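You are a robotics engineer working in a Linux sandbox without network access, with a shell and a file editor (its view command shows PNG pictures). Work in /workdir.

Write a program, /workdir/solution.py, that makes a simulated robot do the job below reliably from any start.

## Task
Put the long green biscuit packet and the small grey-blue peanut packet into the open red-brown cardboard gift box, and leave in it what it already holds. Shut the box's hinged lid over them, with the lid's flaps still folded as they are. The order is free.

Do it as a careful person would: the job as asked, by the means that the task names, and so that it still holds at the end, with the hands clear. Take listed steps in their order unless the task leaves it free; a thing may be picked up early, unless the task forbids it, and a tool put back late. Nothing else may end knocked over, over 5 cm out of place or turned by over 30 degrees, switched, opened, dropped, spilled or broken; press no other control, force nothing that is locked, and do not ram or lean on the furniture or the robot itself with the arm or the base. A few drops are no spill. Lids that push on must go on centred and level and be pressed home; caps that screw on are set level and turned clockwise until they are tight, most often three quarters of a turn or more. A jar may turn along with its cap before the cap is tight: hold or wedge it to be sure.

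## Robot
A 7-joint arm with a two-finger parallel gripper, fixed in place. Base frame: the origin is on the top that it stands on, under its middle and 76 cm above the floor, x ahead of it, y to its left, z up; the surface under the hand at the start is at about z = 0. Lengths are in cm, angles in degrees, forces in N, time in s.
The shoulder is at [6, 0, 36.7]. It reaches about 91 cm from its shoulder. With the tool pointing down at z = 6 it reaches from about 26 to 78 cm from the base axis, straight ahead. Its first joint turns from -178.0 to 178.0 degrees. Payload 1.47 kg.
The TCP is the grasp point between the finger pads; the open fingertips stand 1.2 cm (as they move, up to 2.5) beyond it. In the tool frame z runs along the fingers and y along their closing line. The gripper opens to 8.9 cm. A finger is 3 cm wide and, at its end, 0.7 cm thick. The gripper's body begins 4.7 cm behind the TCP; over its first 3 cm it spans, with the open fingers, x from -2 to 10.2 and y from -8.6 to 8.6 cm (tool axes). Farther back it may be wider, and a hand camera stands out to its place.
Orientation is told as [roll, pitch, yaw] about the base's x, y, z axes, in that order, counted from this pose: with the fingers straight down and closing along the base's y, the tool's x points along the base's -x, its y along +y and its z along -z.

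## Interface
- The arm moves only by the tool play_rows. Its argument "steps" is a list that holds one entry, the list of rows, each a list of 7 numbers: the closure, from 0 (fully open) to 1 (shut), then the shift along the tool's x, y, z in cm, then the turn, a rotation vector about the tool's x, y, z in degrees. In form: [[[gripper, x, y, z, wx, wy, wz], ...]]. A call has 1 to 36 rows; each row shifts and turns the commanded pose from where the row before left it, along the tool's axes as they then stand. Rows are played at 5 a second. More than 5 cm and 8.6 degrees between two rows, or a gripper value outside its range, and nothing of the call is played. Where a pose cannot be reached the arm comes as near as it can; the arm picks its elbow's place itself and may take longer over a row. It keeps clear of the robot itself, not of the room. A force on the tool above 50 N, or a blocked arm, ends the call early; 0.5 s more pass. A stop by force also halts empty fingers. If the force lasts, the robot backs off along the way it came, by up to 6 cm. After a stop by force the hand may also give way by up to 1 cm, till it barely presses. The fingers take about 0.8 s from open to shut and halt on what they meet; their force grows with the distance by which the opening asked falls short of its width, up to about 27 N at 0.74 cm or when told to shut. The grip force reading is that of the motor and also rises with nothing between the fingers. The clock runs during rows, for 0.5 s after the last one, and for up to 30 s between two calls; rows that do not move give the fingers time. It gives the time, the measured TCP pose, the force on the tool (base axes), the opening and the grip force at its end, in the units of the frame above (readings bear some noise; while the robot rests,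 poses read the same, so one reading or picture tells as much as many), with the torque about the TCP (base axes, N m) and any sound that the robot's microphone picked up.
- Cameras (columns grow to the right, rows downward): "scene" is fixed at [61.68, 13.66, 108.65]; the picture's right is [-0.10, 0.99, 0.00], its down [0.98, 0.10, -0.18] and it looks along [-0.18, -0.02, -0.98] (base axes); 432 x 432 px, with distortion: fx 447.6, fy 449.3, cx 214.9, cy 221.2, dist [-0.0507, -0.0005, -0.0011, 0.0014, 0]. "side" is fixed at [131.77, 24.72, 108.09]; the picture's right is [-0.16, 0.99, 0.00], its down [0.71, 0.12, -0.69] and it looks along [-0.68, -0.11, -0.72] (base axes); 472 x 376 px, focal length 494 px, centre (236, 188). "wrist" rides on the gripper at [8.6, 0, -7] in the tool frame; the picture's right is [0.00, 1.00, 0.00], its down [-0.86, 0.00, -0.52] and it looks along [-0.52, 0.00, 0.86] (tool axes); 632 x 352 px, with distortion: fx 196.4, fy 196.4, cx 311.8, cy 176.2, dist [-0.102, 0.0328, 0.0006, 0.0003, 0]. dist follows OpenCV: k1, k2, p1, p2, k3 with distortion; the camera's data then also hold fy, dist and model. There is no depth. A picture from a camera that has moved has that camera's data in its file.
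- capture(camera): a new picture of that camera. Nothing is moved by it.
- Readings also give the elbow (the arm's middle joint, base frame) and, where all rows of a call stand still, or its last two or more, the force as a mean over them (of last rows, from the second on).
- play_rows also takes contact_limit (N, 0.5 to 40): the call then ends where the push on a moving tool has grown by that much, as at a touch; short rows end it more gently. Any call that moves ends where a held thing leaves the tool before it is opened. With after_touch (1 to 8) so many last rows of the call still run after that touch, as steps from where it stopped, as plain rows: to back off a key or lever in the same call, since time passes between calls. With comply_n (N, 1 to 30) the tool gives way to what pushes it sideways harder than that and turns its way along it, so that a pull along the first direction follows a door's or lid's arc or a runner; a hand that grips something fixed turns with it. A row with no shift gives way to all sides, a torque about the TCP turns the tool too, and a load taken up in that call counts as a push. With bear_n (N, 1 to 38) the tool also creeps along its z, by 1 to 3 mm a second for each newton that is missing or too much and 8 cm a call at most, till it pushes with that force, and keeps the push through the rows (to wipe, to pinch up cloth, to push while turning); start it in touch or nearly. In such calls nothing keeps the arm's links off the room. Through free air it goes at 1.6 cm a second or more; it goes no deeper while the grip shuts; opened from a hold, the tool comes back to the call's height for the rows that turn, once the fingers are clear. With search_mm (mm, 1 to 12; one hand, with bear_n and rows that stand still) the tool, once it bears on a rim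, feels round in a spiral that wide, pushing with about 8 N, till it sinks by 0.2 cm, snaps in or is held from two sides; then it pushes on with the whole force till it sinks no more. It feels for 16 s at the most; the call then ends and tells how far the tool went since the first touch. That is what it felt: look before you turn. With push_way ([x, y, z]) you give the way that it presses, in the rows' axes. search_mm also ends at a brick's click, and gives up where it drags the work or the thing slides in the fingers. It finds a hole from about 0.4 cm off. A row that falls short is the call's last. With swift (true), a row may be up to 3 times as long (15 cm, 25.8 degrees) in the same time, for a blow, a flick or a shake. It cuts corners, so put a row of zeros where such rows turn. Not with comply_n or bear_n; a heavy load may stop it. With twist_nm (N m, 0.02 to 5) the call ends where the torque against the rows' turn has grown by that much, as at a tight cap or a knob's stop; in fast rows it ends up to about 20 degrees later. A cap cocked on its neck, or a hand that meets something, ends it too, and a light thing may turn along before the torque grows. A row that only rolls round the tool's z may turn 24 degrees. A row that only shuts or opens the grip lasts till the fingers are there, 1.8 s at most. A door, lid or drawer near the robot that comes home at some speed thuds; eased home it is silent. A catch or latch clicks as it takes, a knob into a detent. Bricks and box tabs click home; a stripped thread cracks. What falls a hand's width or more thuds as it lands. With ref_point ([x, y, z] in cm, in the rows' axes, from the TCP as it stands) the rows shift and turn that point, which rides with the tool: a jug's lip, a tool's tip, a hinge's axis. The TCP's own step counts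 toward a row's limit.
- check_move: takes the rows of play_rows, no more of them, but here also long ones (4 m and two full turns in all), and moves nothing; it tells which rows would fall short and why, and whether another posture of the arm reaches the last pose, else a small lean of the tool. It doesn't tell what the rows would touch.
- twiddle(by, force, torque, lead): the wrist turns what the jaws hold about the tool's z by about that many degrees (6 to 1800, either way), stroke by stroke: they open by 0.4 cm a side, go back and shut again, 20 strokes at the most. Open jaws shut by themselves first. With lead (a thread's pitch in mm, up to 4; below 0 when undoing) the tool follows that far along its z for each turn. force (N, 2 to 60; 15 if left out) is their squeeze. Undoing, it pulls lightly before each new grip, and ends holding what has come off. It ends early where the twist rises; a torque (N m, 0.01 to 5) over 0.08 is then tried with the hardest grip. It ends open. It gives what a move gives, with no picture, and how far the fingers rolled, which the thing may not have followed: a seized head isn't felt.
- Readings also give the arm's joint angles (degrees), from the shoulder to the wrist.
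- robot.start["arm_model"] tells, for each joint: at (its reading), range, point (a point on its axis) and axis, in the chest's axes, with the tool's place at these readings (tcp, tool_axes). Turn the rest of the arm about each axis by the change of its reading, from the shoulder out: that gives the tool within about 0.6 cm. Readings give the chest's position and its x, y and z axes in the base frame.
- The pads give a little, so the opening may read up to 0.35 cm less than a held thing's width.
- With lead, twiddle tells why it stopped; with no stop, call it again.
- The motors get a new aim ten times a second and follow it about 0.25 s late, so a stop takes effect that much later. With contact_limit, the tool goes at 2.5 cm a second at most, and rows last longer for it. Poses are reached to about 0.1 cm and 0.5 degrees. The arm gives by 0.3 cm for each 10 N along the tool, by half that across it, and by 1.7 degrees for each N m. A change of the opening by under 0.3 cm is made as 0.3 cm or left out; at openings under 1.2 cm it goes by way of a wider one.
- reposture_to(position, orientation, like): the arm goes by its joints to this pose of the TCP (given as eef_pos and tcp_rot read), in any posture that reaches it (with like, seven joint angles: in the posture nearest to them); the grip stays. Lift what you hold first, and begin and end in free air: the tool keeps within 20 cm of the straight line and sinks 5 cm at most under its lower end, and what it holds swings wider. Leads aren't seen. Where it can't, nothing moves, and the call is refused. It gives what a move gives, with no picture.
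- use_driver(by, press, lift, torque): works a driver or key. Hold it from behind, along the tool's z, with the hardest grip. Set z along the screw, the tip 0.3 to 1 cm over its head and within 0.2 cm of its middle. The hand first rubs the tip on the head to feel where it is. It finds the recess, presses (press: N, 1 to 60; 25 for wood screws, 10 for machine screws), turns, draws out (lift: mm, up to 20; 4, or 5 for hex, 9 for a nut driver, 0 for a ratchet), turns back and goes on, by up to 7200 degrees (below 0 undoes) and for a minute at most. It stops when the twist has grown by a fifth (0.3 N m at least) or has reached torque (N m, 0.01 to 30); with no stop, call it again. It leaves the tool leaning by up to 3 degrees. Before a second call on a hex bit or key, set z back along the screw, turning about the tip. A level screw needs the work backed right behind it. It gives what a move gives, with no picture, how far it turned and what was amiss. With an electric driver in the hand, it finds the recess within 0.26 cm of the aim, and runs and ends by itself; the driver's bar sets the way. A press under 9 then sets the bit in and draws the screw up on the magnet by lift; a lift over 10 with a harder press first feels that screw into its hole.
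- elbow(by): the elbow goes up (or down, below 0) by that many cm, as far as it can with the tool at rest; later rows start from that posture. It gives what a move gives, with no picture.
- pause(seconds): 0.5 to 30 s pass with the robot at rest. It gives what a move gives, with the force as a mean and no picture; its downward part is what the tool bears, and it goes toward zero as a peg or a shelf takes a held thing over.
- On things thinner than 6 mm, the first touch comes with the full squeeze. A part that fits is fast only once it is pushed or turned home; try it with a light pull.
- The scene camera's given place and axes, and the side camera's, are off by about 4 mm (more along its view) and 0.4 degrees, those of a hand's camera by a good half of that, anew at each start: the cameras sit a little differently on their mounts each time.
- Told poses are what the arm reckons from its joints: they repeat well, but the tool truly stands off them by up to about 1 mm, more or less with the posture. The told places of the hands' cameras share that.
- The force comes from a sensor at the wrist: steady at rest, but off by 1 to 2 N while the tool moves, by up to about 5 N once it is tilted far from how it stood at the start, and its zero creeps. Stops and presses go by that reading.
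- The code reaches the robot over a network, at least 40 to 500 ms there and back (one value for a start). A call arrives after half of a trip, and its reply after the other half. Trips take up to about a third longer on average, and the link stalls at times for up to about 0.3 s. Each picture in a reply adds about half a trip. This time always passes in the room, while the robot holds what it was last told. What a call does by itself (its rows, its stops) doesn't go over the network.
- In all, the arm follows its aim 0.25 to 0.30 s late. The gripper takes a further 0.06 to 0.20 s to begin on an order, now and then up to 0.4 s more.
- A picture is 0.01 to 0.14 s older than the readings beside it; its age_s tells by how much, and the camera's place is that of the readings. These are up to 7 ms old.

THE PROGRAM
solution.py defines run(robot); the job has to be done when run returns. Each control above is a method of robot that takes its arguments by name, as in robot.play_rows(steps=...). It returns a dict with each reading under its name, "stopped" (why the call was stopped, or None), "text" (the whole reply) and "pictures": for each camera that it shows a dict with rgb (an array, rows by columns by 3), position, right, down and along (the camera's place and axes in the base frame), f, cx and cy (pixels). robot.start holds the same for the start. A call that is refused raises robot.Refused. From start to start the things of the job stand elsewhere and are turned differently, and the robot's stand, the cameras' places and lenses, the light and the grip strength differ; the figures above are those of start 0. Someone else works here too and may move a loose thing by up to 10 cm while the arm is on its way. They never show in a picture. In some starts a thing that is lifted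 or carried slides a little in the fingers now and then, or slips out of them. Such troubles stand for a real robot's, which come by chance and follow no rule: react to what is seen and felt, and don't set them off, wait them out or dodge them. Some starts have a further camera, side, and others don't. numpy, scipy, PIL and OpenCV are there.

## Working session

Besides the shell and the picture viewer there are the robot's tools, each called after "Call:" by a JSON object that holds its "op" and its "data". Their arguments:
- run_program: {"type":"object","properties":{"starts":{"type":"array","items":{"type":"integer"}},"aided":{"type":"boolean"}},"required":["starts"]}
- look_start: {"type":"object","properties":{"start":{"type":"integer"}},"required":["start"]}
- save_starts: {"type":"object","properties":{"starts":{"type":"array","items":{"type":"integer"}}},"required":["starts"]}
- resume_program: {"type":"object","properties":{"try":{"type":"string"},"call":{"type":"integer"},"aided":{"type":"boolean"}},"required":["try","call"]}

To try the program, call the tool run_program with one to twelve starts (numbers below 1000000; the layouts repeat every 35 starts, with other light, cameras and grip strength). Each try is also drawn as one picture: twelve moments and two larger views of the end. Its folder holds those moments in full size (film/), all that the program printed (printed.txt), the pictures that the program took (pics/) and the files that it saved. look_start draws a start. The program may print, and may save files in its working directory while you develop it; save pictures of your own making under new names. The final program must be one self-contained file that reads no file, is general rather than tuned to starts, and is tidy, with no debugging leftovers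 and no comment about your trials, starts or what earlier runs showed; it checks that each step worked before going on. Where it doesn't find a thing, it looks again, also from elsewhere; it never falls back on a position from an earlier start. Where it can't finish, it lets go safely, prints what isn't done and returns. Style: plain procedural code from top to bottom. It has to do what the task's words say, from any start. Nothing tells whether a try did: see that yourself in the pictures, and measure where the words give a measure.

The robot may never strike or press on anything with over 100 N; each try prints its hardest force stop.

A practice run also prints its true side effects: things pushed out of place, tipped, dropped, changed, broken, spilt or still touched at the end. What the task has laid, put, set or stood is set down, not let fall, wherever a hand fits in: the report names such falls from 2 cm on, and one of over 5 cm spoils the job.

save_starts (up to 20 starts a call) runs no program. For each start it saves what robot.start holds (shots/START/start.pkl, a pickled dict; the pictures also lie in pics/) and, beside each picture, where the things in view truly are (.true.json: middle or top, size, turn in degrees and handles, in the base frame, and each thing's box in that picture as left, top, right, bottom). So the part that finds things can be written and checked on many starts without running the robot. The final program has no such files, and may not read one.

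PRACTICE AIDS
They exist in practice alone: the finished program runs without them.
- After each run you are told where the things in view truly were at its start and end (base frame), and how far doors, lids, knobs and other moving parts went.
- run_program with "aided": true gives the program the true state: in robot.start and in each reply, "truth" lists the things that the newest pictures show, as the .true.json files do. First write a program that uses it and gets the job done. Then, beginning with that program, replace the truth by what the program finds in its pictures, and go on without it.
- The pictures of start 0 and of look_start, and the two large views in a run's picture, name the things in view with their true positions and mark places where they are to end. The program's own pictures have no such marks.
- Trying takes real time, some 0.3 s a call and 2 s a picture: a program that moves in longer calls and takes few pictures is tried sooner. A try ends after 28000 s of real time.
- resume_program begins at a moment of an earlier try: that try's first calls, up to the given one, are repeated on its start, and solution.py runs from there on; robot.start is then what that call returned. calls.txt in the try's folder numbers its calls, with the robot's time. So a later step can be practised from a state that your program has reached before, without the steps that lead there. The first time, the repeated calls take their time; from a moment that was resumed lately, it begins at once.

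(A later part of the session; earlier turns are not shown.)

Call:
{"op": "run_program", "data": {"starts": [308,309,310,311,312,313,314,315,316,317,318,319]}}

```text
start 308: the program ran to its end; ended at 298 s after 109 calls; force stops 0; side effects: none; picture: runs/033_start308/film.png
truly, at the start (base frame, cm): biscuit packet middle [86.7, -4.6, 1.0], turned 90.0 degrees; gift box middle [69.3, -18.3, 3.2], turned -73.0 degrees; peanut packet middle [19.9, 8.8, 1.0], turned -133.0 degrees; box lid middle [76.9, -15.5, 13.0], turned to -10.0 degrees (shut 90.0, open -90.0); gift with a red bow middle [20.7, -31.0, 10.0], turned -179.0 degrees; maroon gift middle [20.9, -31.1, 3.2], turned 179.0 degrees; gift with a pink bow middle [20.5, -50.3, 10.0], turned 179.0 degrees; tape roll middle [36.0, -55.2, 7.8], turned to -0.0 degrees (shut 0.0, open 360.0); upper blank right front tab middle [50.9, -36.0, 0.2], turned to -0.0 degrees (shut 90.0, open 0.0); tape dispenser middle [36.5, -51.4, 4.5], turned 172.0 degrees; lower blank right front tab middle [52.3, -35.4, 0.1], turned to -0.0 degrees (shut 90.0, open 0.0); gift with a pink knot middle [20.7, -50.2, 3.2], turned -180.0 degrees; upper blank right wall middle [51.4, -46.2, 0.2], turned to 0.0 degrees (shut 90.0, open 0.0); lower blank right wall middle [52.5, -45.6, 0.1], turned to 0.0 degrees (shut 90.0, open 0.0)
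truly, at the end (base frame, cm): biscuit packet middle [70.6, -21.5, 1.0]; gift box middle [69.3, -18.3, 3.2], turned -73.0 degrees; peanut packet middle [69.3, -20.0, 2.7]; box lid middle [69.3, -17.9, 6.4], turned to 90.0 degrees (shut 90.0, open -90.0); box left lid wing middle [67.0, -9.5, 4.4], turned to 88.0 degrees (shut 90.0, open 0.0); box tuck flap middle [63.0, -19.9, 5.1], turned to 102.0 degrees (shut 90.0, open 0.0); wafer bar middle [67.3, -11.9, 2.5], turned -73.0 degrees; handful of shredded paper middle [68.0, -14.1, 0.9], turned -73.0 degrees; upper blank left front tab middle [74.2, -34.3, 0.2], turned to 0.0 degrees (shut 90.0, open 0.0); lower blank left front tab middle [75.7, -34.4, 0.1], turned to 0.0 degrees (shut 90.0, open 0.0); lower blank front wall middle [64.0, -35.2, 0.1], turned to 0.0 degrees (shut 90.0, open 0.0); upper blank front wall middle [62.6, -35.4, 0.2], turned to 0.0 degrees (shut 90.0, open 0.0); upper blank right front tab middle [50.9, -36.0, 0.2], turned to -0.0 degrees (shut 90.0, open 0.0); upper blank left wall middle [75.2, -44.5, 0.2], turned to 0.0 degrees (shut 90.0, open 0.0); lower blank left wall middle [76.3, -44.6, 0.1], turned to 0.0 degrees (shut 90.0, open 0.0); flat box blank middle [63.3, -45.3, 0.2], turned -176.0 degrees
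truly, parts that move: box lid turns from 90 (shut) to -90 (open) degrees: -10 at the start, -10 to 90 on the way, 90 at the end; tape roll turns from 0 (shut) to 360 (open) degrees: -0 at the start, -0 to -0 on the way, -0 at the end; upper blank right front tab turns from 90 (shut) to 0 (open) degrees: -0 at the start, -0 to -0 on the way, -0 at the end; lower blank right front tab turns from 90 (shut) to 0 (open) degrees: -0 at the start, -0 to -0 on the way, -0 at the end; upper blank right wall turns from 90 (shut) to 0 (open) degrees: 0 at the start, 0 to 0 on the way, 0 at the end; lower blank right wall turns from 90 (shut) to 0 (open) degrees: 0 at the start, 0 to 0 on the way, 0 at the end; box tuck flap turns from 90 (shut) to 0 (open) degrees: 102 at the start, 102 to 102 on the way, 102 at the end; box right lid wing turns from 90 (shut) to 0 (open) degrees: 88 at the start, 88 to 88 on the way, 88 at the end
Done: both packets are in the box and its lid is shut.

start 309: the program ran to its end; ended at 258 s after 95 calls; force stops 0; side effects: none; picture: runs/033_start309/film.png
truly, at the start (base frame, cm): biscuit packet middle [55.1, 41.7, 1.0], turned -86.0 degrees; gift box middle [37.5, 13.2, 3.2], turned 133.0 degrees; peanut packet middle [20.9, 6.6, 1.0], turned -154.0 degrees; box lid middle [31.8, 7.4, 13.0], turned to -10.0 degrees (shut 90.0, open -90.0); box tuck flap middle [31.9, 7.5, 19.7], turned to 102.0 degrees (shut 90.0, open 0.0); box left lid wing middle [39.2, 2.4, 13.0], turned to 88.0 degrees (shut 90.0, open 0.0); box right lid wing middle [27.4, 15.2, 13.0], turned to 88.0 degrees (shut 90.0, open 0.0); gift with a red bow middle [33.0, -10.8, 10.0], turned -134.0 degrees; wafer bar middle [42.0,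 8.2, 2.5], turned 133.0 degrees; handful of shredded paper middle [40.5, 9.9, 0.9], turned 133.0 degrees; maroon gift middle [33.2, -10.7, 3.2], turned -135.0 degrees
truly, at the end (base frame, cm): biscuit packet middle [35.3, 15.5, 1.0]; gift box middle [37.5, 13.2, 3.2], turned 133.0 degrees; peanut packet middle [35.6, 15.4, 2.9]; box lid middle [37.7, 12.8, 6.4], turned to 90.0 degrees (shut 90.0, open -90.0); box right lid wing middle [31.6, 19.0, 4.4], turned to 88.0 degrees (shut 90.0, open 0.0); box tuck flap middle [42.5, 17.3, 5.1], turned to 102.0 degrees (shut 90.0, open 0.0); box left lid wing middle [43.3, 6.2, 4.4], turned to 88.0 degrees (shut 90.0, open 0.0); handful of shredded paper middle [40.5, 9.9, 0.9], turned 133.0 degrees; gift with a red bow middle [33.0, -10.8, 10.0], turned -134.0 degrees; maroon gift middle [33.2, -10.7, 3.2], turned -135.0 degrees; upper blank right front tab middle [57.9, 7.0, 0.2], turned to -0.0 degrees (shut 90.0, open 0.0); lower blank right front tab middle [58.4, 8.4, 0.1], turned to -0.0 degrees (shut 90.0, open 0.0); upper blank front wall middle [65.7, 15.7, 0.2], turned to 0.0 degrees (shut 90.0, open 0.0); lower blank front wall middle [66.6, 16.9, 0.1], turned to 0.0 degrees (shut 90.0, open 0.0)
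truly, parts that move: box lid turns from 90 (shut) to -90 (open) degrees: -10 at the start, -10 to 90 on the way, 90 at the end; box tuck flap turns from 90 (shut) to 0 (open) degrees: 102 at the start, 102 to 102 on the way, 102 at the end; box left lid wing turns from 90 (shut) to 0 (open) degrees: 88 at the start, 88 to 88 on the way, 88 at the end; box right lid wing turns from 90 (shut) to 0 (open) degrees: 88 at the start, 88 to 88 on the way, 88 at the end; upper blank right front tab turns from 90 (shut) to 0 (open) degrees: -0 at the start, -0 to -0 on the way, -0 at the end; lower blank right front tab turns from 90 (shut) to 0 (open) degrees: -0 at the start, -0 to -0 on the way, -0 at the end; tape roll turns from 0 (shut) to 360 (open) degrees: -0 at the start, -0 to -0 on the way, -0 at the end; upper blank front wall turns from 90 (shut) to 0 (open) degrees: 0 at the start, 0 to 0 on the way, 0 at the end
Done: both packets are in the box and its lid is shut.

start 310: the program ran to its end; ended at 254 s after 97 calls; force stops 0; side effects: none; picture: runs/033_start310/film.png
truly, at the start (base frame, cm): biscuit packet middle [46.5, -33.9, 1.0], turned -62.0 degrees; gift box middle [27.3, -54.2, 3.2], turned -116.0 degrees; peanut packet middle [15.6, -15.1, 1.0], turned -101.0 degrees; box lid middle [34.8, -57.3, 13.0], turned to -10.0 degrees (shut 90.0, open -90.0)
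truly, at the end (base frame, cm): biscuit packet middle [25.9, -56.9, 1.0]; gift box middle [27.3, -54.2, 3.2], turned -116.0 degrees; peanut packet middle [26.2, -55.5, 2.8]; box lid middle [27.6, -53.9, 6.4], turned to 90.0 degrees (shut 90.0, open -90.0); box left lid wing middle [31.7, -46.2, 4.4], turned to 88.0 degrees (shut 90.0, open 0.0); box tuck flap middle [21.7, -51.0, 5.1], turned to 102.0 degrees (shut 90.0, open 0.0); wafer bar middle [30.3, -48.1, 2.5], turned -116.0 degrees; handful of shredded paper middle [29.3, -50.2, 0.9], turned -116.0 degrees; box right lid wing middle [24.1, -61.8, 4.4], turned to 88.0 degrees (shut 90.0, open 0.0); upper blank left front tab middle [21.2, -69.6, 0.2], turned to 0.0 degrees (shut 90.0, open 0.0); lower blank front wall middle [13.3, -63.0, 0.1], turned to 0.0 degrees (shut 90.0, open 0.0); lower blank left front tab middle [22.1, -70.8, 0.1], turned to 0.0 degrees (shut 90.0, open 0.0); upper blank front wall middle [12.2, -62.2, 0.2], turned to 0.0 degrees (shut 90.0, open 0.0); lower blank right front tab middle [4.9, -54.9, 0.1], turned to -0.0 degrees (shut 90.0, open 0.0); upper blank right front tab middle [3.5, -54.3, 0.2], turned to -0.0 degrees (shut 90.0, open 0.0); upper blank left wall middle [14.7, -77.5, 0.2], turned to 0.0 degrees (shut 90.0, open 0.0)
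truly, parts that move: box lid turns from 90 (shut) to -90 (open) degrees: -10 at the start, -10 to 90 on the way, 90 at the end; box tuck flap turns from 90 (shut) to 0 (open) degrees: 102 at the start, 102 to 102 on the way, 102 at the end; box right lid wing turns from 90 (shut) to 0 (open) degrees: 88 at the start, 88 to 88 on the way, 88 at the end; box left lid wing turns from 90 (shut) to 0 (open) degrees: 88 at the start, 88 to 88 on the way, 88 at the end; upper blank front wall turns from 90 (shut) to 0 (open) degrees: 0 at the start, 0 to 0 on the way, 0 at the end; lower blank front wall turns from 90 (shut) to 0 (open) degrees: 0 at the start, 0 to 0 on the way, 0 at the end; upper blank left front tab turns from 90 (shut) to 0 (open) degrees: 0 at the start, 0 to 0 on the way, 0 at the end; lower blank left front tab turns from 90 (shut) to 0 (open) degrees: 0 at the start, 0 to 0 on the way, 0 at the end
Done: both packets are in the box and its lid is shut.

start 311: the program ran to its end; ended at 184 s after 80 calls; force stops 0; side effects: none; picture: runs/033_start311/film.png
truly, at the start (base frame, cm): biscuit packet middle [51.9, 41.4, 1.0], turned 133.0 degrees; gift box middle [46.4, 22.8, 3.2], turned -132.0 degrees; peanut packet middle [22.2, 32.5, 1.0], turned -48.0 degrees; box lid middle [52.7, 17.7, 13.0], turned to -10.0 degrees (shut 90.0, open -90.0); gift with a red bow middle [33.0, -10.8, 10.0], turned -134.0 degrees; piece of tape middle [55.2, -9.7, 7.6], turned -142.0 degrees; gift with a pink bow middle [46.5, -24.6, 10.0], turned -136.0 degrees; box right lid wing middle [45.4, 12.6, 13.0], turned to 88.0 degrees (shut 90.0, open 0.0); tape roll middle [60.9, -17.1, 7.8], turned to -0.0 degrees (shut 0.0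, open 360.0); box tuck flap middle [52.6, 17.8, 19.7], turned to 102.0 degrees (shut 90.0, open 0.0); maroon gift middle [33.2, -10.7, 3.2], turned -135.0 degrees; tape dispenser middle [58.6, -14.1, 4.5], turned -142.0 degrees; gift with a pink knot middle [46.6, -24.4, 3.2], turned -134.0 degrees; upper blank right front tab middle [57.9, 7.0, 0.2], turned to -0.0 degrees (shut 90.0, open 0.0); lower blank right front tab middle [58.4, 8.4, 0.1], turned to -0.0 degrees (shut 90.0, open 0.0); upper blank right wall middle [65.5, 0.2, 0.2], turned to 0.0 degrees (shut 90.0, open 0.0)
truly, at the end (base frame, cm): biscuit packet middle [44.3, 20.0, 1.0]; gift box middle [46.4, 22.8, 3.2], turned -132.0 degrees; peanut packet middle [44.9, 22.1, 2.7]; box lid middle [46.7, 23.0, 6.4], turned to 90.0 degrees (shut 90.0, open -90.0); box tuck flap middle [41.8, 27.4, 5.1], turned to 102.0 degrees (shut 90.0, open 0.0); box left lid wing middle [52.8, 29.2, 4.4], turned to 88.0 degrees (shut 90.0, open 0.0); wafer bar middle [50.9, 27.8, 2.5], turned -132.0 degrees; handful of shredded paper middle [49.3, 26.1, 0.9], turned -132.0 degrees; lower blank right front tab middle [58.4, 8.4, 0.1], turned to -0.0 degrees (shut 90.0, open 0.0); upper blank right front tab middle [57.9, 7.0, 0.2], turned to -0.0 degrees (shut 90.0, open 0.0); upper blank front wall middle [65.7, 15.7, 0.2], turned to 0.0 degrees (shut 90.0, open 0.0); lower blank front wall middle [66.6, 16.9, 0.1], turned to 0.0 degrees (shut 90.0, open 0.0); upper blank left front tab middle [73.2, 24.8, 0.2], turned to 0.0 degrees (shut 90.0, open 0.0); lower blank left front tab middle [74.3, 25.7, 0.1], turned to 0.0 degrees (shut 90.0, open 0.0); gift with a red bow middle [33.0, -10.8, 10.0], turned -134.0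 degrees; piece of tape middle [55.2, -9.7, 7.6], turned -142.0 degrees
truly, parts that move: box lid turns from 90 (shut) to -90 (open) degrees: -10 at the start, -10 to 90 on the way, 90 at the end; box right lid wing turns from 90 (shut) to 0 (open) degrees: 88 at the start, 88 to 88 on the way, 88 at the end; tape roll turns from 0 (shut) to 360 (open) degrees: -0 at the start, -0 to -0 on the way, -0 at the end; box tuck flap turns from 90 (shut) to 0 (open) degrees: 102 at the start, 102 to 102 on the way, 102 at the end; upper blank right front tab turns from 90 (shut) to 0 (open) degrees: -0 at the start, -0 to -0 on the way, -0 at the end; lower blank right front tab turns from 90 (shut) to 0 (open) degrees: -0 at the start, -0 to -0 on the way, -0 at the end; upper blank right wall turns from 90 (shut) to 0 (open) degrees: 0 at the start, 0 to 0 on the way, 0 at the end; box left lid wing turns from 90 (shut) to 0 (open) degrees: 88 at the start, 88 to 88 on the way, 88 at the end
Done: both packets are in the box and its lid is shut.

start 312: the program ran to its end; ended at 185 s after 81 calls; force stops 0; side effects: none; picture: runs/033_start312/film.png
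truly, at the start (base frame, cm): biscuit packet middle [67.2, 5.0, 1.0], turned 6.0 degrees; gift box middle [52.9, -16.4, 3.2], turned 9.0 degrees; peanut packet middle [29.9, 5.6, 1.0], turned -160.0 degrees; box lid middle [51.2, -8.4, 13.0], turned to -10.0 degrees (shut 90.0, open -90.0); box left lid wing middle [42.9, -11.9, 13.0], turned to 88.0 degrees (shut 90.0, open 0.0); box tuck flap middle [51.2, -8.6, 19.7], turned to 102.0 degrees (shut 90.0, open 0.0); piece of tape middle [27.2, -45.9, 7.6], turned 172.0 degrees; wafer bar middle [46.3, -17.5, 2.5], turned 9.0 degrees; upper blank right front tab middle [40.9, -36.0, 0.2], turned to -0.0 degrees (shut 90.0, open 0.0); lower blank right front tab middle [42.3, -35.4, 0.1], turned to -0.0 degrees (shut 90.0, open 0.0); gift with a red bow middle [10.7, -31.0, 10.0], turned -179.0 degrees; box right lid wing middle [60.1, -9.0, 13.0], turned to 88.0 degrees (shut 90.0, open 0.0); handful of shredded paper middle [48.5, -17.1, 0.9], turned 9.0 degrees; upper blank front wall middle [52.6, -35.4, 0.2], turned to 0.0 degrees (shut 90.0, open 0.0); upper blank right wall middle [41.4, -46.2, 0.2], turned to 0.0 degrees (shut 90.0, open 0.0); lower blank right wall middle [42.5, -45.6, 0.1], turned to 0.0 degrees (shut 90.0, open 0.0)
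truly, at the end (base frame, cm): biscuit packet middle [56.2, -15.8, 1.0]; gift box middle [52.9, -16.4, 3.2], turned 9.0 degrees; peanut packet middle [55.3, -16.8, 2.8]; box lid middle [52.5, -16.3, 6.4], turned to 90.0 degrees (shut 90.0, open -90.0); box right lid wing middle [61.0, -14.6, 4.4], turned to 88.0 degrees (shut 90.0, open 0.0); box tuck flap middle [53.6, -22.8, 5.1], turned to 102.0 degrees (shut 90.0, open 0.0); box left lid wing middle [43.9, -17.4, 4.4], turned to 88.0 degrees (shut 90.0, open 0.0); wafer bar middle [46.3, -17.5, 2.5], turned 9.0 degrees; handful of shredded paper middle [48.6, -17.1, 0.9], turned 9.0 degrees; lower blank front wall middle [54.0, -35.2, 0.1], turned to 0.0 degrees (shut 90.0, open 0.0); upper blank front wall middle [52.6, -35.4, 0.2], turned to 0.0 degrees (shut 90.0, open 0.0); upper blank left front tab middle [64.2, -34.3, 0.2], turned to 0.0 degrees (shut 90.0, open 0.0); lower blank left front tab middle [65.7, -34.4, 0.1], turned to 0.0 degrees (shut 90.0, open 0.0); upper blank right front tab middle [40.9, -36.0, 0.2], turned to -0.0 degrees (shut 90.0, open 0.0); flat box blank middle [53.3, -45.3, 0.2], turned -176.0 degrees
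truly, parts that move: box lid turns from 90 (shut) to -90 (open) degrees: -10 at the start, -10 to 90 on the way, 90 at the end; box left lid wing turns from 90 (shut) to 0 (open) degrees: 88 at the start, 88 to 88 on the way, 88 at the end; box tuck flap turns from 90 (shut) to 0 (open) degrees: 102 at the start, 102 to 102 on the way, 102 at the end; upper blank right front tab turns from 90 (shut) to 0 (open) degrees: -0 at the start, -0 to -0 on the way, -0 at the end; lower blank right front tab turns from 90 (shut) to 0 (open) degrees: -0 at the start, -0 to -0 on the way, -0 at the end; box right lid wing turns from 90 (shut) to 0 (open) degrees: 88 at the start, 88 to 88 on the way, 88 at the end; upper blank front wall turns from 90 (shut) to 0 (open) degrees: 0 at the start, 0 to 0 on the way, 0 at the end; upper blank right wall turns from 90 (shut) to 0 (open) degrees: 0 at the start, 0 to 0 on the way, 0 at the end
Done: both packets are in the box and its lid is shut.

start 313: the program ran to its end; ended at 197 s after 81 calls; force stops 0; side effects: none; picture: runs/033_start313/film.png
truly, at the start (base frame, cm): biscuit packet middle [50.6, 55.7, 1.0], turned 76.0 degrees; gift box middle [44.5, 18.0, 3.2], turned -44.0 degrees; peanut packet middle [20.3, 32.7, 1.0], turned -14.0 degrees; box lid middle [49.8, 24.1, 13.0], turned to -10.0 degrees (shut 90.0, open -90.0); box tuck flap middle [49.7, 24.0, 19.7], turned to 102.0 degrees (shut 90.0, open 0.0); box left lid wing middle [42.2, 28.7, 13.0], turned to 88.0 degrees (shut 90.0, open 0.0); box right lid wing middle [54.6, 16.6, 13.0], turned to 88.0 degrees (shut 90.0, open 0.0); wafer bar middle [39.7, 22.7, 2.5], turned -44.0 degrees; handful of shredded paper middle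 [41.3, 21.1, 0.9], turned -44.0 degrees
truly, at the end (base frame, cm): gift box middle [44.5, 18.0, 3.2], turned -44.0 degrees; peanut packet middle [45.2, 15.6, 2.8]; box lid middle [44.3, 18.4, 6.4], turned to 90.0 degrees (shut 90.0, open -90.0); box left lid wing middle [38.3, 24.7, 4.4], turned to 88.0 degrees (shut 90.0, open 0.0); box tuck flap middle [39.7, 13.7, 5.1], turned to 102.0 degrees (shut 90.0, open 0.0); wafer bar middle [39.7, 22.7, 2.5], turned -44.0 degrees; box right lid wing middle [50.8, 12.6, 4.4], turned to 88.0 degrees (shut 90.0, open 0.0); lower blank right front tab middle [58.4, 8.4, 0.1], turned to -0.0 degrees (shut 90.0, open 0.0); upper blank right front tab middle [57.9, 7.0, 0.2], turned to -0.0 degrees (shut 90.0, open 0.0); upper blank front wall middle [65.7, 15.7, 0.2], turned to 0.0 degrees (shut 90.0, open 0.0); gift with a red bow middle [33.0, -10.8, 10.0], turned -134.0 degrees; lower blank front wall middle [66.6, 16.9, 0.1], turned to 0.0 degrees (shut 90.0, open 0.0); maroon gift middle [33.2, -10.7, 3.2], turned -135.0 degrees; upper blank left front tab middle [73.2, 24.8, 0.2], turned to 0.0 degrees (shut 90.0, open 0.0); lower blank right wall middle [65.8, 1.4, 0.1], turned to 0.0 degrees (shut 90.0, open 0.0); upper blank right wall middle [65.5, 0.2, 0.2], turned to 0.0 degrees (shut 90.0, open 0.0)
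truly, parts that move: box lid turns from 90 (shut) to -90 (open) degrees: -10 at the start, -10 to 90 on the way, 90 at the end; box tuck flap turns from 90 (shut) to 0 (open) degrees: 102 at the start, 102 to 102 on the way, 102 at the end; box left lid wing turns from 90 (shut) to 0 (open) degrees: 88 at the start, 88 to 88 on the way, 88 at the end; box right lid wing turns from 90 (shut) to 0 (open) degrees: 88 at the start, 88 to 88 on the way, 88 at the end; upper blank right front tab turns from 90 (shut) to 0 (open) degrees: -0 at the start, -0 to -0 on the way, -0 at the end; lower blank right front tab turns from 90 (shut) to 0 (open) degrees: -0 at the start, -0 to -0 on the way, -0 at the end; upper blank front wall turns from 90 (shut) to 0 (open) degrees: 0 at the start, 0 to 0 on the way, 0 at the end; lower blank front wall turns from 90 (shut) to 0 (open) degrees: 0 at the start, 0 to 0 on the way, 0 at the end
Done: both packets are in the box and its lid is shut.

start 314: the program ran to its end; ended at 243 s after 94 calls; force stops 0; side effects: none; picture: runs/033_start314/film.png
truly, at the start (base frame, cm): biscuit packet middle [33.8, 47.1, 1.0], turned -143.0 degrees; gift box middle [48.2, 26.4, 3.2], turned 142.0 degrees; peanut packet middle [19.7, 7.5, 1.0], turned -96.0 degrees; box lid middle [43.6, 19.7, 13.0], turned to -10.0 degrees (shut 90.0, open -90.0); box right lid wing middle [38.0, 26.7, 13.0], turned to 88.0 degrees (shut 90.0, open 0.0); box tuck flap middle [43.7, 19.8, 19.7], turned to 102.0 degrees (shut 90.0, open 0.0)
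truly, at the end (base frame, cm): biscuit packet middle [45.7, 28.2, 1.0]; gift box middle [48.3, 26.4, 3.2], turned 142.0 degrees; peanut packet middle [46.3, 27.6, 2.8]; box lid middle [48.5, 26.0, 6.4], turned to 90.0 degrees (shut 90.0, open -90.0); box right lid wing middle [41.4, 31.1, 4.4], turned to 88.0 degrees (shut 90.0, open 0.0); box tuck flap middle [52.5, 31.2, 5.1], turned to 102.0 degrees (shut 90.0, open 0.0); box left lid wing middle [55.1, 20.4, 4.4], turned to 88.0 degrees (shut 90.0, open 0.0); wafer bar middle [53.6, 22.2, 2.5], turned 142.0 degrees; handful of shredded paper middle [51.7, 23.7, 0.9], turned 142.0 degrees; upper blank front wall middle [65.7, 15.7, 0.2], turned to 0.0 degrees (shut 90.0, open 0.0); lower blank right front tab middle [58.4, 8.4, 0.1], turned to -0.0 degrees (shut 90.0, open 0.0); lower blank front wall middle [66.6, 16.9, 0.1], turned to 0.0 degrees (shut 90.0, open 0.0); upper blank right front tab middle [57.9, 7.0, 0.2], turned to -0.0 degrees (shut 90.0, open 0.0); upper blank left front tab middle [73.2, 24.8, 0.2], turned to 0.0 degrees (shut 90.0, open 0.0); lower blank left front tab middle [74.3, 25.7, 0.1], turned to 0.0 degrees (shut 90.0, open 0.0)
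truly, parts that move: box lid turns from 90 (shut) to -90 (open) degrees: -10 at the start, -10 to 90 on the way, 90 at the end; box right lid wing turns from 90 (shut) to 0 (open) degrees: 88 at the start, 88 to 88 on the way, 88 at the end; box tuck flap turns from 90 (shut) to 0 (open) degrees: 102 at the start, 102 to 102 on the way, 102 at the end; box left lid wing turns from 90 (shut) to 0 (open) degrees: 88 at the start, 88 to 88 on the way, 88 at the end; lower blank right front tab turns from 90 (shut) to 0 (open) degrees: -0 at the start, -0 to -0 on the way, -0 at the end; upper blank right front tab turns from 90 (shut) to 0 (open) degrees: -0 at the start, -0 to -0 on the way, -0 at the end; upper blank front wall turns from 90 (shut) to 0 (open) degrees: 0 at the start, 0 to 0 on the way, 0 at the end; lower blank front wall turns from 90 (shut) to 0 (open) degrees: 0 at the start, 0 to 0 on the way, 0 at the end
Done: both packets are in the box and its lid is shut.

start 315: the program ran to its end; ended at 206 s after 79 calls; force stops 0; side effects: none; picture: runs/033_start315/film.png
truly, at the start (base frame, cm): biscuit packet middle [39.6, 3.0, 1.0], turned -84.0 degrees; gift box middle [37.4, 21.3, 3.2], turned 35.0 degrees; peanut packet middle [76.1, -1.6, 1.0], turned -102.0 degrees; box lid middle [32.4, 27.7, 13.0], turned to -10.0 degrees (shut 90.0, open -90.0); box tuck flap middle [32.5, 27.6, 19.7], turned to 102.0 degrees (shut 90.0, open 0.0); box left lid wing middle [26.5, 21.0, 13.0], turned to 88.0 degrees (shut 90.0, open 0.0); box right lid wing middle [40.7, 31.1, 13.0], turned to 88.0 degrees (shut 90.0, open 0.0); wafer bar middle [32.0, 17.4, 2.5], turned 35.0 degrees; handful of shredded paper middle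 [33.8, 18.8, 0.9], turned 35.0 degrees; upper blank front wall middle [27.4, 35.4, 0.2], turned to 0.0 degrees (shut 90.0, open 0.0); upper blank right front tab middle [39.1, 35.9, 0.2], turned to -0.0 degrees (shut 90.0, open 0.0); upper blank left front tab middle [15.8, 34.2, 0.2], turned to 0.0 degrees (shut 90.0, open 0.0); lower blank left front tab middle [14.3, 34.4, 0.1], turned to 0.0 degrees (shut 90.0, open 0.0)
truly, at the end (base frame, cm): biscuit packet middle [40.3, 23.1, 1.0]; gift box middle [37.5, 21.3, 3.2], turned 35.0 degrees; peanut packet middle [38.5, 21.9, 2.8]; box lid middle [37.1, 21.2, 6.4], turned to 90.0 degrees (shut 90.0, open -90.0); box left lid wing middle [29.8, 16.4, 4.4], turned to 88.0 degrees (shut 90.0, open 0.0); box tuck flap middle [40.9, 15.8, 5.1], turned to 102.0 degrees (shut 90.0, open 0.0); box right lid wing middle [43.9, 26.5, 4.4], turned to 88.0 degrees (shut 90.0, open 0.0); wafer bar middle [32.0, 17.4, 2.5], turned 35.0 degrees; handful of shredded paper middle [33.8, 18.8, 0.9], turned 35.0 degrees; upper blank front wall middle [27.4, 35.4, 0.2], turned to 0.0 degrees (shut 90.0, open 0.0); lower blank right front tab middle [37.7, 35.4, 0.1], turned to -0.0 degrees (shut 90.0, open 0.0); lower blank front wall middle [26.0, 35.2, 0.1], turned to 0.0 degrees (shut 90.0, open 0.0); upper blank right front tab middle [39.1, 35.9, 0.2], turned to -0.0 degrees (shut 90.0, open 0.0); upper blank left front tab middle [15.8, 34.2, 0.2], turned to 0.0 degrees (shut 90.0, open 0.0); lower blank left front tab middle [14.3, 34.4, 0.1], turned to 0.0 degrees (shut 90.0, open 0.0); flat box blank middle [26.7, 45.3, 0.2], turned 4.0 degrees
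truly, parts that move: box lid turns from 90 (shut) to -90 (open) degrees: -10 at the start, -10 to 90 on the way, 90 at the end; box tuck flap turns from 90 (shut) to 0 (open) degrees: 102 at the start, 102 to 102 on the way, 102 at the end; box left lid wing turns from 90 (shut) to 0 (open) degrees: 88 at the start, 88 to 88 on the way, 88 at the end; box right lid wing turns from 90 (shut) to 0 (open) degrees: 88 at the start, 88 to 88 on the way, 88 at the end; upper blank front wall turns from 90 (shut) to 0 (open) degrees: 0 at the start, 0 to 0 on the way, 0 at the end; upper blank right front tab turns from 90 (shut) to 0 (open) degrees: -0 at the start, -0 to -0 on the way, -0 at the end; upper blank left front tab turns from 90 (shut) to 0 (open) degrees: 0 at the start, 0 to 0 on the way, 0 at the end; lower blank left front tab turns from 90 (shut) to 0 (open) degrees: 0 at the start, 0 to 0 on the way, 0 at the end
Done: both packets are in the box and its lid is shut.

start 316: the program ran to its end; ended at 185 s after 79 calls; force stops 0; side effects: none; picture: runs/033_start316/film.png
truly, at the start (base frame, cm): biscuit packet middle [81.1, 5.4, 1.0], turned -150.0 degrees; gift box middle [72.8, -16.1, 3.2], turned 138.0 degrees; peanut packet middle [25.9, 6.2, 1.0], turned -21.0 degrees; box lid middle [67.7, -22.4, 13.0], turned to -10.0 degrees (shut 90.0, open -90.0); box right lid wing middle [62.6, -15.1, 13.0], turned to 88.0 degrees (shut 90.0, open 0.0); box tuck flap middle [67.8, -22.3, 19.7], turned to 102.0 degrees (shut 90.0, open 0.0)
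truly, at the end (base frame, cm): biscuit packet middle [70.3, -13.6, 1.0]; gift box middle [72.8, -16.0, 3.2], turned 138.0 degrees; peanut packet middle [71.0, -15.2, 2.6]; box lid middle [73.1, -16.4, 6.4], turned to 90.0 degrees (shut 90.0, open -90.0); box tuck flap middle [77.4, -11.5, 5.1], turned to 102.0 degrees (shut 90.0, open 0.0); box right lid wing middle [66.3, -10.9, 4.4], turned to 88.0 degrees (shut 90.0, open 0.0); box left lid wing middle [79.3, -22.4, 4.4], turned to 88.0 degrees (shut 90.0, open 0.0); wafer bar middle [77.9, -20.5, 2.5], turned 138.0 degrees; handful of shredded paper middle [76.1, -19.0, 0.9], turned 138.0 degrees; upper blank front wall middle [72.6, -35.4, 0.2], turned to 0.0 degrees (shut 90.0, open 0.0); lower blank front wall middle [74.0, -35.2, 0.1], turned to 0.0 degrees (shut 90.0, open 0.0); lower blank right front tab middle [62.3, -35.4, 0.1], turned to -0.0 degrees (shut 90.0, open 0.0); upper blank left front tab middle [84.2, -34.3, 0.2], turned to 0.0 degrees (shut 90.0, open 0.0); upper blank right front tab middle [60.9, -36.0, 0.2], turned to -0.0 degrees (shut 90.0, open 0.0); lower blank left front tab middle [85.7, -34.4, 0.1], turned to 0.0 degrees (shut 90.0, open 0.0); flat box blank middle [73.3, -45.3, 0.2], turned -176.0 degrees
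truly, parts that move: box lid turns from 90 (shut) to -90 (open) degrees: -10 at the start, -10 to 90 on the way, 90 at the end; box right lid wing turns from 90 (shut) to 0 (open) degrees: 88 at the start, 88 to 88 on the way, 88 at the end; box tuck flap turns from 90 (shut) to 0 (open) degrees: 102 at the start, 102 to 102 on the way, 102 at the end; box left lid wing turns from 90 (shut) to 0 (open) degrees: 88 at the start, 88 to 88 on the way, 88 at the end; upper blank front wall turns from 90 (shut) to 0 (open) degrees: 0 at the start, 0 to 0 on the way, 0 at the end; lower blank front wall turns from 90 (shut) to 0 (open) degrees: 0 at the start, 0 to 0 on the way, 0 at the end; lower blank right front tab turns from 90 (shut) to 0 (open) degrees: -0 at the start, -0 to -0 on the way, -0 at the end; upper blank right front tab turns from 90 (shut) to 0 (open) degrees: -0 at the start, -0 to -0 on the way, -0 at the end
Done: both packets are in the box and its lid is shut.

start 317: the program ran to its end; ended at 203 s after 90 calls; force stops 0; side effects: none; picture: runs/033_start317/film.png
truly, at the start (base frame, cm): biscuit packet middle [37.4, 48.0, 1.0], turned 161.0 degrees; gift box middle [42.8, 17.5, 3.2], turned 158.0 degrees; peanut packet middle [21.1, 27.9, 1.0], turned 167.0 degrees; box lid middle [40.1, 9.9, 13.0], turned to -10.0 degrees (shut 90.0, open -90.0); box tuck flap middle [40.2, 10.0, 19.7], turned to 102.0 degrees (shut 90.0, open 0.0); box left lid wing middle [48.9, 8.4, 13.0], turned to 88.0 degrees (shut 90.0, open 0.0); box right lid wing middle [32.9, 15.1, 13.0], turned to 88.0 degrees (shut 90.0, open 0.0); wafer bar middle [49.0, 14.9, 2.5], turned 158.0 degrees; handful of shredded paper middle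 [46.9, 15.8, 0.9], turned 158.0 degrees; lower blank right front tab middle [54.9, 4.9, 0.1], turned to -0.0 degrees (shut 90.0, open 0.0); upper blank right front tab middle [54.3, 3.5, 0.2], turned to -0.0 degrees (shut 90.0, open 0.0); upper blank front wall middle [62.2, 12.2, 0.2], turned to 0.0 degrees (shut 90.0, open 0.0); gift with a red bow middle [29.5, -14.3, 10.0], turned -134.0 degrees; lower blank right wall middle [62.3, -2.2, 0.1], turned to 0.0 degrees (shut 90.0, open 0.0); upper blank right wall middle [61.9, -3.3, 0.2], turned to 0.0 degrees (shut 90.0, open 0.0); flat box blank middle [69.7, 5.7, 0.2], turned -131.0 degrees
truly, at the end (base frame, cm): biscuit packet middle [39.6, 18.7, 1.0]; gift box middle [42.8, 17.5, 3.2], turned 158.0 degrees; peanut packet middle [39.8, 18.4, 2.9]; box lid middle [43.2, 17.3, 6.4], turned to 90.0 degrees (shut 90.0, open -90.0); box tuck flap middle [45.7, 23.3, 5.1], turned to 102.0 degrees (shut 90.0, open 0.0); box right lid wing middle [35.0, 20.2, 4.4], turned to 88.0 degrees (shut 90.0, open 0.0); box left lid wing middle [51.1, 13.6, 4.4], turned to 88.0 degrees (shut 90.0, open 0.0); wafer bar middle [49.0, 14.9, 2.5], turned 158.0 degrees; handful of shredded paper middle [46.9, 15.8, 0.9], turned 158.0 degrees; lower blank right front tab middle [54.9, 4.9, 0.1], turned to -0.0 degrees (shut 90.0, open 0.0); upper blank right front tab middle [54.3, 3.5, 0.2], turned to -0.0 degrees (shut 90.0, open 0.0); upper blank front wall middle [62.2, 12.2, 0.2], turned to 0.0 degrees (shut 90.0, open 0.0); lower blank front wall middle [63.0, 13.3, 0.1], turned to 0.0 degrees (shut 90.0, open 0.0); gift with a red bow middle [29.5, -14.3, 10.0], turned -134.0 degrees; upper blank left front tab middle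 [69.6, 21.2, 0.2], turned to 0.0 degrees (shut 90.0, open 0.0); piece of tape middle [51.7, -13.2, 7.6], turned -142.0 degrees
truly, parts that move: box lid turns from 90 (shut) to -90 (open) degrees: -10 at the start, -10 to 90 on the way, 90 at the end; box tuck flap turns from 90 (shut) to 0 (open) degrees: 102 at the start, 102 to 102 on the way, 102 at the end; box left lid wing turns from 90 (shut) to 0 (open) degrees: 88 at the start, 88 to 88 on the way, 88 at the end; box right lid wing turns from 90 (shut) to 0 (open) degrees: 88 at the start, 88 to 88 on the way, 88 at the end; lower blank right front tab turns from 90 (shut) to 0 (open) degrees: -0 at the start, -0 to -0 on the way, -0 at the end; upper blank right front tab turns from 90 (shut) to 0 (open) degrees: -0 at the start, -0 to -0 on the way, -0 at the end; upper blank front wall turns from 90 (shut) to 0 (open) degrees: 0 at the start, 0 to 0 on the way, 0 at the end; lower blank right wall turns from 90 (shut) to 0 (open) degrees: 0 at the start, 0 to 0 on the way, 0 at the end
Done: both packets are in the box and its lid is shut.

start 318: the program ran to its end; ended at 320 s after 121 calls; force stops 0; side effects: biscuit packet was let fall 3 cm into its place; picture: runs/033_start318/film.png
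truly, at the start (base frame, cm): biscuit packet middle [44.8, -50.5, 1.0], turned 43.0 degrees; gift box middle [38.3, -71.6, 3.2], turned -32.0 degrees; peanut packet middle [20.4, -11.8, 1.0], turned 151.0 degrees; box lid middle [42.3, -64.5, 13.0], turned to -10.1 degrees (shut 90.0, open -90.0); gift with a red bow middle [-0.2, -43.6, 10.0], turned 136.0 degrees; maroon gift middle [-0.1, -43.8, 3.2], turned 134.0 degrees; box left lid wing middle [33.9, -61.5, 13.0], turned to 88.0 degrees (shut 90.0, open 0.0); box tuck flap middle [42.3, -64.5, 19.6], turned to 102.0 degrees (shut 90.0, open 0.0)
truly, at the end (base frame, cm): gift box middle [38.3, -71.7, 3.2], turned -32.0 degrees; peanut packet middle [39.5, -73.1, 2.9]; box lid middle [38.0, -71.4, 6.5], turned to 90.0 degrees (shut 90.0, open -90.0); box left lid wing middle [30.8, -66.4, 4.5], turned to 88.0 degrees (shut 90.0, open 0.0); box tuck flap middle [34.4, -76.9, 5.2], turned to 102.0 degrees (shut 90.0, open 0.0); box right lid wing middle [45.5, -75.7, 4.4], turned to 88.0 degrees (shut 90.0, open 0.0); upper blank front wall middle [26.3, -76.3, 0.2], turned to -0.0 degrees (shut 90.0, open 0.0); upper blank left front tab middle [35.4, -83.8, 0.2], turned to 0.0 degrees (shut 90.0, open 0.0); lower blank right front tab middle [19.0, -69.0, 0.1], turned to 0.0 degrees (shut 90.0, open 0.0); lower blank left front tab middle [36.3, -84.9, 0.1], turned to 0.0 degrees (shut 90.0, open 0.0); upper blank right front tab middle [17.6, -68.5, 0.2], turned to 0.1 degrees (shut 90.0, open 0.0); flat box blank middle [19.8, -83.9, 0.2], turned 139.0 degrees; upper blank left wall middle [28.8, -91.6, 0.2], turned to -0.0 degrees (shut 90.0, open 0.0); lower blank left wall middle [29.5, -92.6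, 0.1], turned to -0.0 degrees (shut 90.0, open 0.0); upper blank right wall middle [10.8, -76.1, 0.2], turned to -0.0 degrees (shut 90.0, open 0.0)
truly, parts that move: box lid turns from 90 (shut) to -90 (open) degrees: -10.1 at the start, -10.2 to 90 on the way, 90 at the end; box left lid wing turns from 90 (shut) to 0 (open) degrees: 88 at the start, 88 to 88 on the way, 88 at the end; box tuck flap turns from 90 (shut) to 0 (open) degrees: 102 at the start, 102 to 102 on the way, 102 at the end; box right lid wing turns from 90 (shut) to 0 (open) degrees: 88 at the start, 88 to 88 on the way, 88 at the end; upper blank front wall turns from 90 (shut) to 0 (open) degrees: 0.1 at the start, -0.1 to 0.1 on the way, -0 at the end; lower blank front wall turns from 90 (shut) to 0 (open) degrees: -0 at the start, -0 to -0 on the way, -0 at the end; lower blank right front tab turns from 90 (shut) to 0 (open) degrees: 0 at the start, 0 to 0.1 on the way, 0 at the end; upper blank right front tab turns from 90 (shut) to 0 (open) degrees: -0 at the start, -0 to 0.1 on the way, 0.1 at the end
Done: both packets are in the box and its lid is shut.

start 319: the program ran to its end; ended at 200 s after 80 calls; force stops 0; side effects: none; picture: runs/033_start319/film.png
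truly, at the start (base frame, cm): biscuit packet middle [44.5, 58.8, 1.0], turned 144.0 degrees; gift box middle [69.8, 41.5, 3.2], turned -124.0 degrees; peanut packet middle [30.6, 18.2, 1.0], turned 164.0 degrees; box lid middle [76.7, 37.3, 13.0], turned to -10.0 degrees (shut 90.0, open -90.0); gift with a red bow middle [50.7, 6.9, 10.0], turned -134.0 degrees; gift with a pink bow middle [64.2, -6.9, 10.0], turned -136.0 degrees; maroon gift middle [50.9, 6.9, 3.2], turned -135.0 degrees; gift with a pink knot middle [64.3, -6.7, 3.2], turned -134.0 degrees
truly, at the end (base frame, cm): biscuit packet middle [68.6, 38.7, 1.0]; gift box middle [69.8, 41.5, 3.2], turned -124.0 degrees; peanut packet middle [67.1, 40.2, 2.6]; box lid middle [70.1, 41.8, 6.4], turned to 90.0 degrees (shut 90.0, open -90.0); box tuck flap middle [64.7, 45.5, 5.1], turned to 102.0 degrees (shut 90.0, open 0.0); box right lid wing middle [65.5, 34.4, 4.4], turned to 88.0 degrees (shut 90.0, open 0.0); box left lid wing middle [75.3, 48.8, 4.4], turned to 88.0 degrees (shut 90.0, open 0.0); wafer bar middle [73.6, 47.1, 2.5], turned -124.0 degrees; handful of shredded paper middle [72.3, 45.2, 0.9], turned -124.0 degrees; lower blank right front tab middle [76.1, 26.1, 0.1], turned to -0.0 degrees (shut 90.0, open 0.0); upper blank right front tab middle [75.5, 24.7, 0.2], turned to -0.0 degrees (shut 90.0, open 0.0); upper blank front wall middle [83.4, 33.4, 0.2], turned to 0.0 degrees (shut 90.0, open 0.0); lower blank front wall middle [84.2, 34.5, 0.1], turned to 0.0 degrees (shut 90.0, open 0.0); upper blank left front tab middle [90.8, 42.4, 0.2], turned to 0.0 degrees (shut 90.0, open 0.0); lower blank left front tab middle [92.0, 43.4, 0.1], turned to 0.0 degrees (shut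 90.0, open 0.0); gift with a red bow middle [50.7, 6.9, 10.0], turned -134.0 degrees
truly, parts that move: box lid turns from 90 (shut) to -90 (open) degrees: -10 at the start, -10 to 90 on the way, 90 at the end; box tuck flap turns from 90 (shut) to 0 (open) degrees: 102 at the start, 102 to 102 on the way, 102 at the end; box right lid wing turns from 90 (shut) to 0 (open) degrees: 88 at the start, 88 to 88 on the way, 88 at the end; box left lid wing turns from 90 (shut) to 0 (open) degrees: 88 at the start, 88 to 88 on the way, 88 at the end; lower blank right front tab turns from 90 (shut) to 0 (open) degrees: -0 at the start, -0 to -0 on the way, -0 at the end; upper blank right front tab turns from 90 (shut) to 0 (open) degrees: -0 at the start, -0 to -0 on the way, -0 at the end; upper blank front wall turns from 90 (shut) to 0 (open) degrees: 0 at the start, 0 to 0 on the way, 0 at the end; lower blank front wall turns from 90 (shut) to 0 (open) degrees: 0 at the start, 0 to 0 on the way, 0 at the end
Done: both packets are in the box and its lid is shut.
```

```bash
cd /workdir/runs/033_start318; awk '{printf "%s:%s %s | ", $1,$2,$4}' calls.txt; echo; ls pics | grep png | tr '\n' ' '; echo; ls ../033_start313/pics | grep png | tr '\n' ' '
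```

```text
1:0.1 capture | 2:0.3 capture | 3:0.5 capture | 4:6.7 reposture_to | 5:6.7 capture | 6:8.1 play_rows | 7:8.1 capture | 8:13.7 reposture_to | 9:13.7 capture | 10:15.2 play_rows | 11:15.3 capture | 12:16.9 capture | 13:17.0 capture | 14:17.3 capture | 15:23.9 reposture_to | 16:24.1 capture | 17:25.4 play_rows | 18:25.5 capture | 19:57.2 reposture_to | 20:57.2 capture | 21:59.5 play_rows | 22:59.6 capture | 23:64.2 play_rows | 24:68.0 play_rows | 25:68.0 capture | 26:70.1 play_rows | 27:70.2 capture | 28:73.0 play_rows | 29:81.6 check_move | 30:87.2 play_rows | 31:87.2 capture | 32:87.6 capture | 33:91.8 play_rows | 34:91.9 capture | 35:95.5 play_rows | 36:96.9 play_rows | 37:99.7 play_rows | 38:102.0 play_rows | 39:103.4 reposture_to | 40:103.5 capture | 41:104.6 capture | 42:104.8 capture | 43:105.0 capture | 44:109.2 check_move | 45:109.3 check_move | 46:113.5 play_rows | 47:113.6 capture | 48:114.9 play_rows | 49:115.0 capture | 50:147.5 reposture_to | 51:149.3 play_rows | 52:149.4 capture | 53:151.3 play_rows | 54:154.3 play_rows | 55:158.7 play_rows | 56:162.1 play_rows | 57:162.2 capture | 58:162.4 capture | 59:162.6 capture | 60:164.8 check_move | 61:164.9 check_move | 62:167.6 play_rows | 63:167.7 capture | 64:169.0 play_rows | 65:169.1 capture | 66:189.4 reposture_to | 67:191.2 play_rows | 68:191.3 capture | 69:195.8 play_rows | 70:199.5 play_rows | 71:199.5 capture | 72:201.6 play_rows | 73:201.7 capture | 74:203.2 play_rows | 75:206.0 play_rows | 76:207.4 play_rows | 77:209.9 play_rows | 78:210.0 capture | 79:210.2 capture | 80:210.4 capture | 81:212.8 check_move | 82:212.9 check_move | 83:215.5 play_rows | 84:215.6 capture | 85:216.9 play_rows | 86:217.0 capture | 87:241.2 reposture_to | 88:243.0 play_rows | 89:243.1 capture | 90:247.6 play_rows |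 91:250.7 play_rows | 92:250.8 capture | 93:252.9 play_rows | 94:253.0 capture | 95:255.8 play_rows | 96:265.7 check_move | 97:273.0 play_rows | 98:273.1 capture | 99:273.4 capture | 100:277.1 play_rows | 101:277.1 capture | 102:280.7 play_rows | 103:282.1 play_rows | 104:284.9 play_rows | 105:287.2 play_rows | 106:288.7 reposture_to | 107:288.7 capture | 108:295.6 reposture_to | 109:295.6 capture | 110:297.2 play_rows | 111:299.2 play_rows | 112:309.3 play_rows | 113:310.7 play_rows | 114:312.9 play_rows | 115:314.5 reposture_to | 116:314.6 capture | 117:320.0 reposture_to | 118:320.0 capture | 
000_scene.png 000_side.png 000_wrist.png 001_scene.png 002_wrist.png 003_side.png 006_wrist.png 008_wrist.png 011_wrist.png 013_wrist.png 014_scene.png 015_wrist.png 016_side.png 019_wrist.png 021_wrist.png 024_wrist.png 026_wrist.png 030_wrist.png 033_wrist.png 039_wrist.png 040_wrist.png 042_wrist.png 050_wrist.png 051_scene.png 052_wrist.png 053_side.png 059_wrist.png 061_wrist.png 065_wrist.png 071_scene.png 072_wrist.png 073_side.png 078_wrist.png 080_wrist.png 084_wrist.png 088_wrist.png 090_wrist.png 095_scene.png 096_wrist.png 097_side.png 102_wrist.png 104_wrist.png 108_wrist.png 111_wrist.png 113_wrist.png 119_wrist.png 120_wrist.png 122_wrist.png 129_wrist.png 131_wrist.png 139_wrist.png 141_wrist.png 
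000_scene.png 000_side.png 000_wrist.png 001_scene.png 002_wrist.png 003_side.png 006_wrist.png 008_wrist.png 011_wrist.png 013_wrist.png 014_scene.png 015_wrist.png 016_side.png 019_wrist.png 021_wrist.png 025_wrist.png 029_wrist.png 032_wrist.png 041_wrist.png 042_wrist.png 045_wrist.png 053_wrist.png 054_scene.png 055_wrist.png 056_side.png 059_wrist.png 061_wrist.png 064_wrist.png 066_wrist.png 070_wrist.png 072_wrist.png 078_wrist.png 079_wrist.png 081_wrist.png 088_wrist.png 091_wrist.png 099_wrist.png 102_wrist.png 
```

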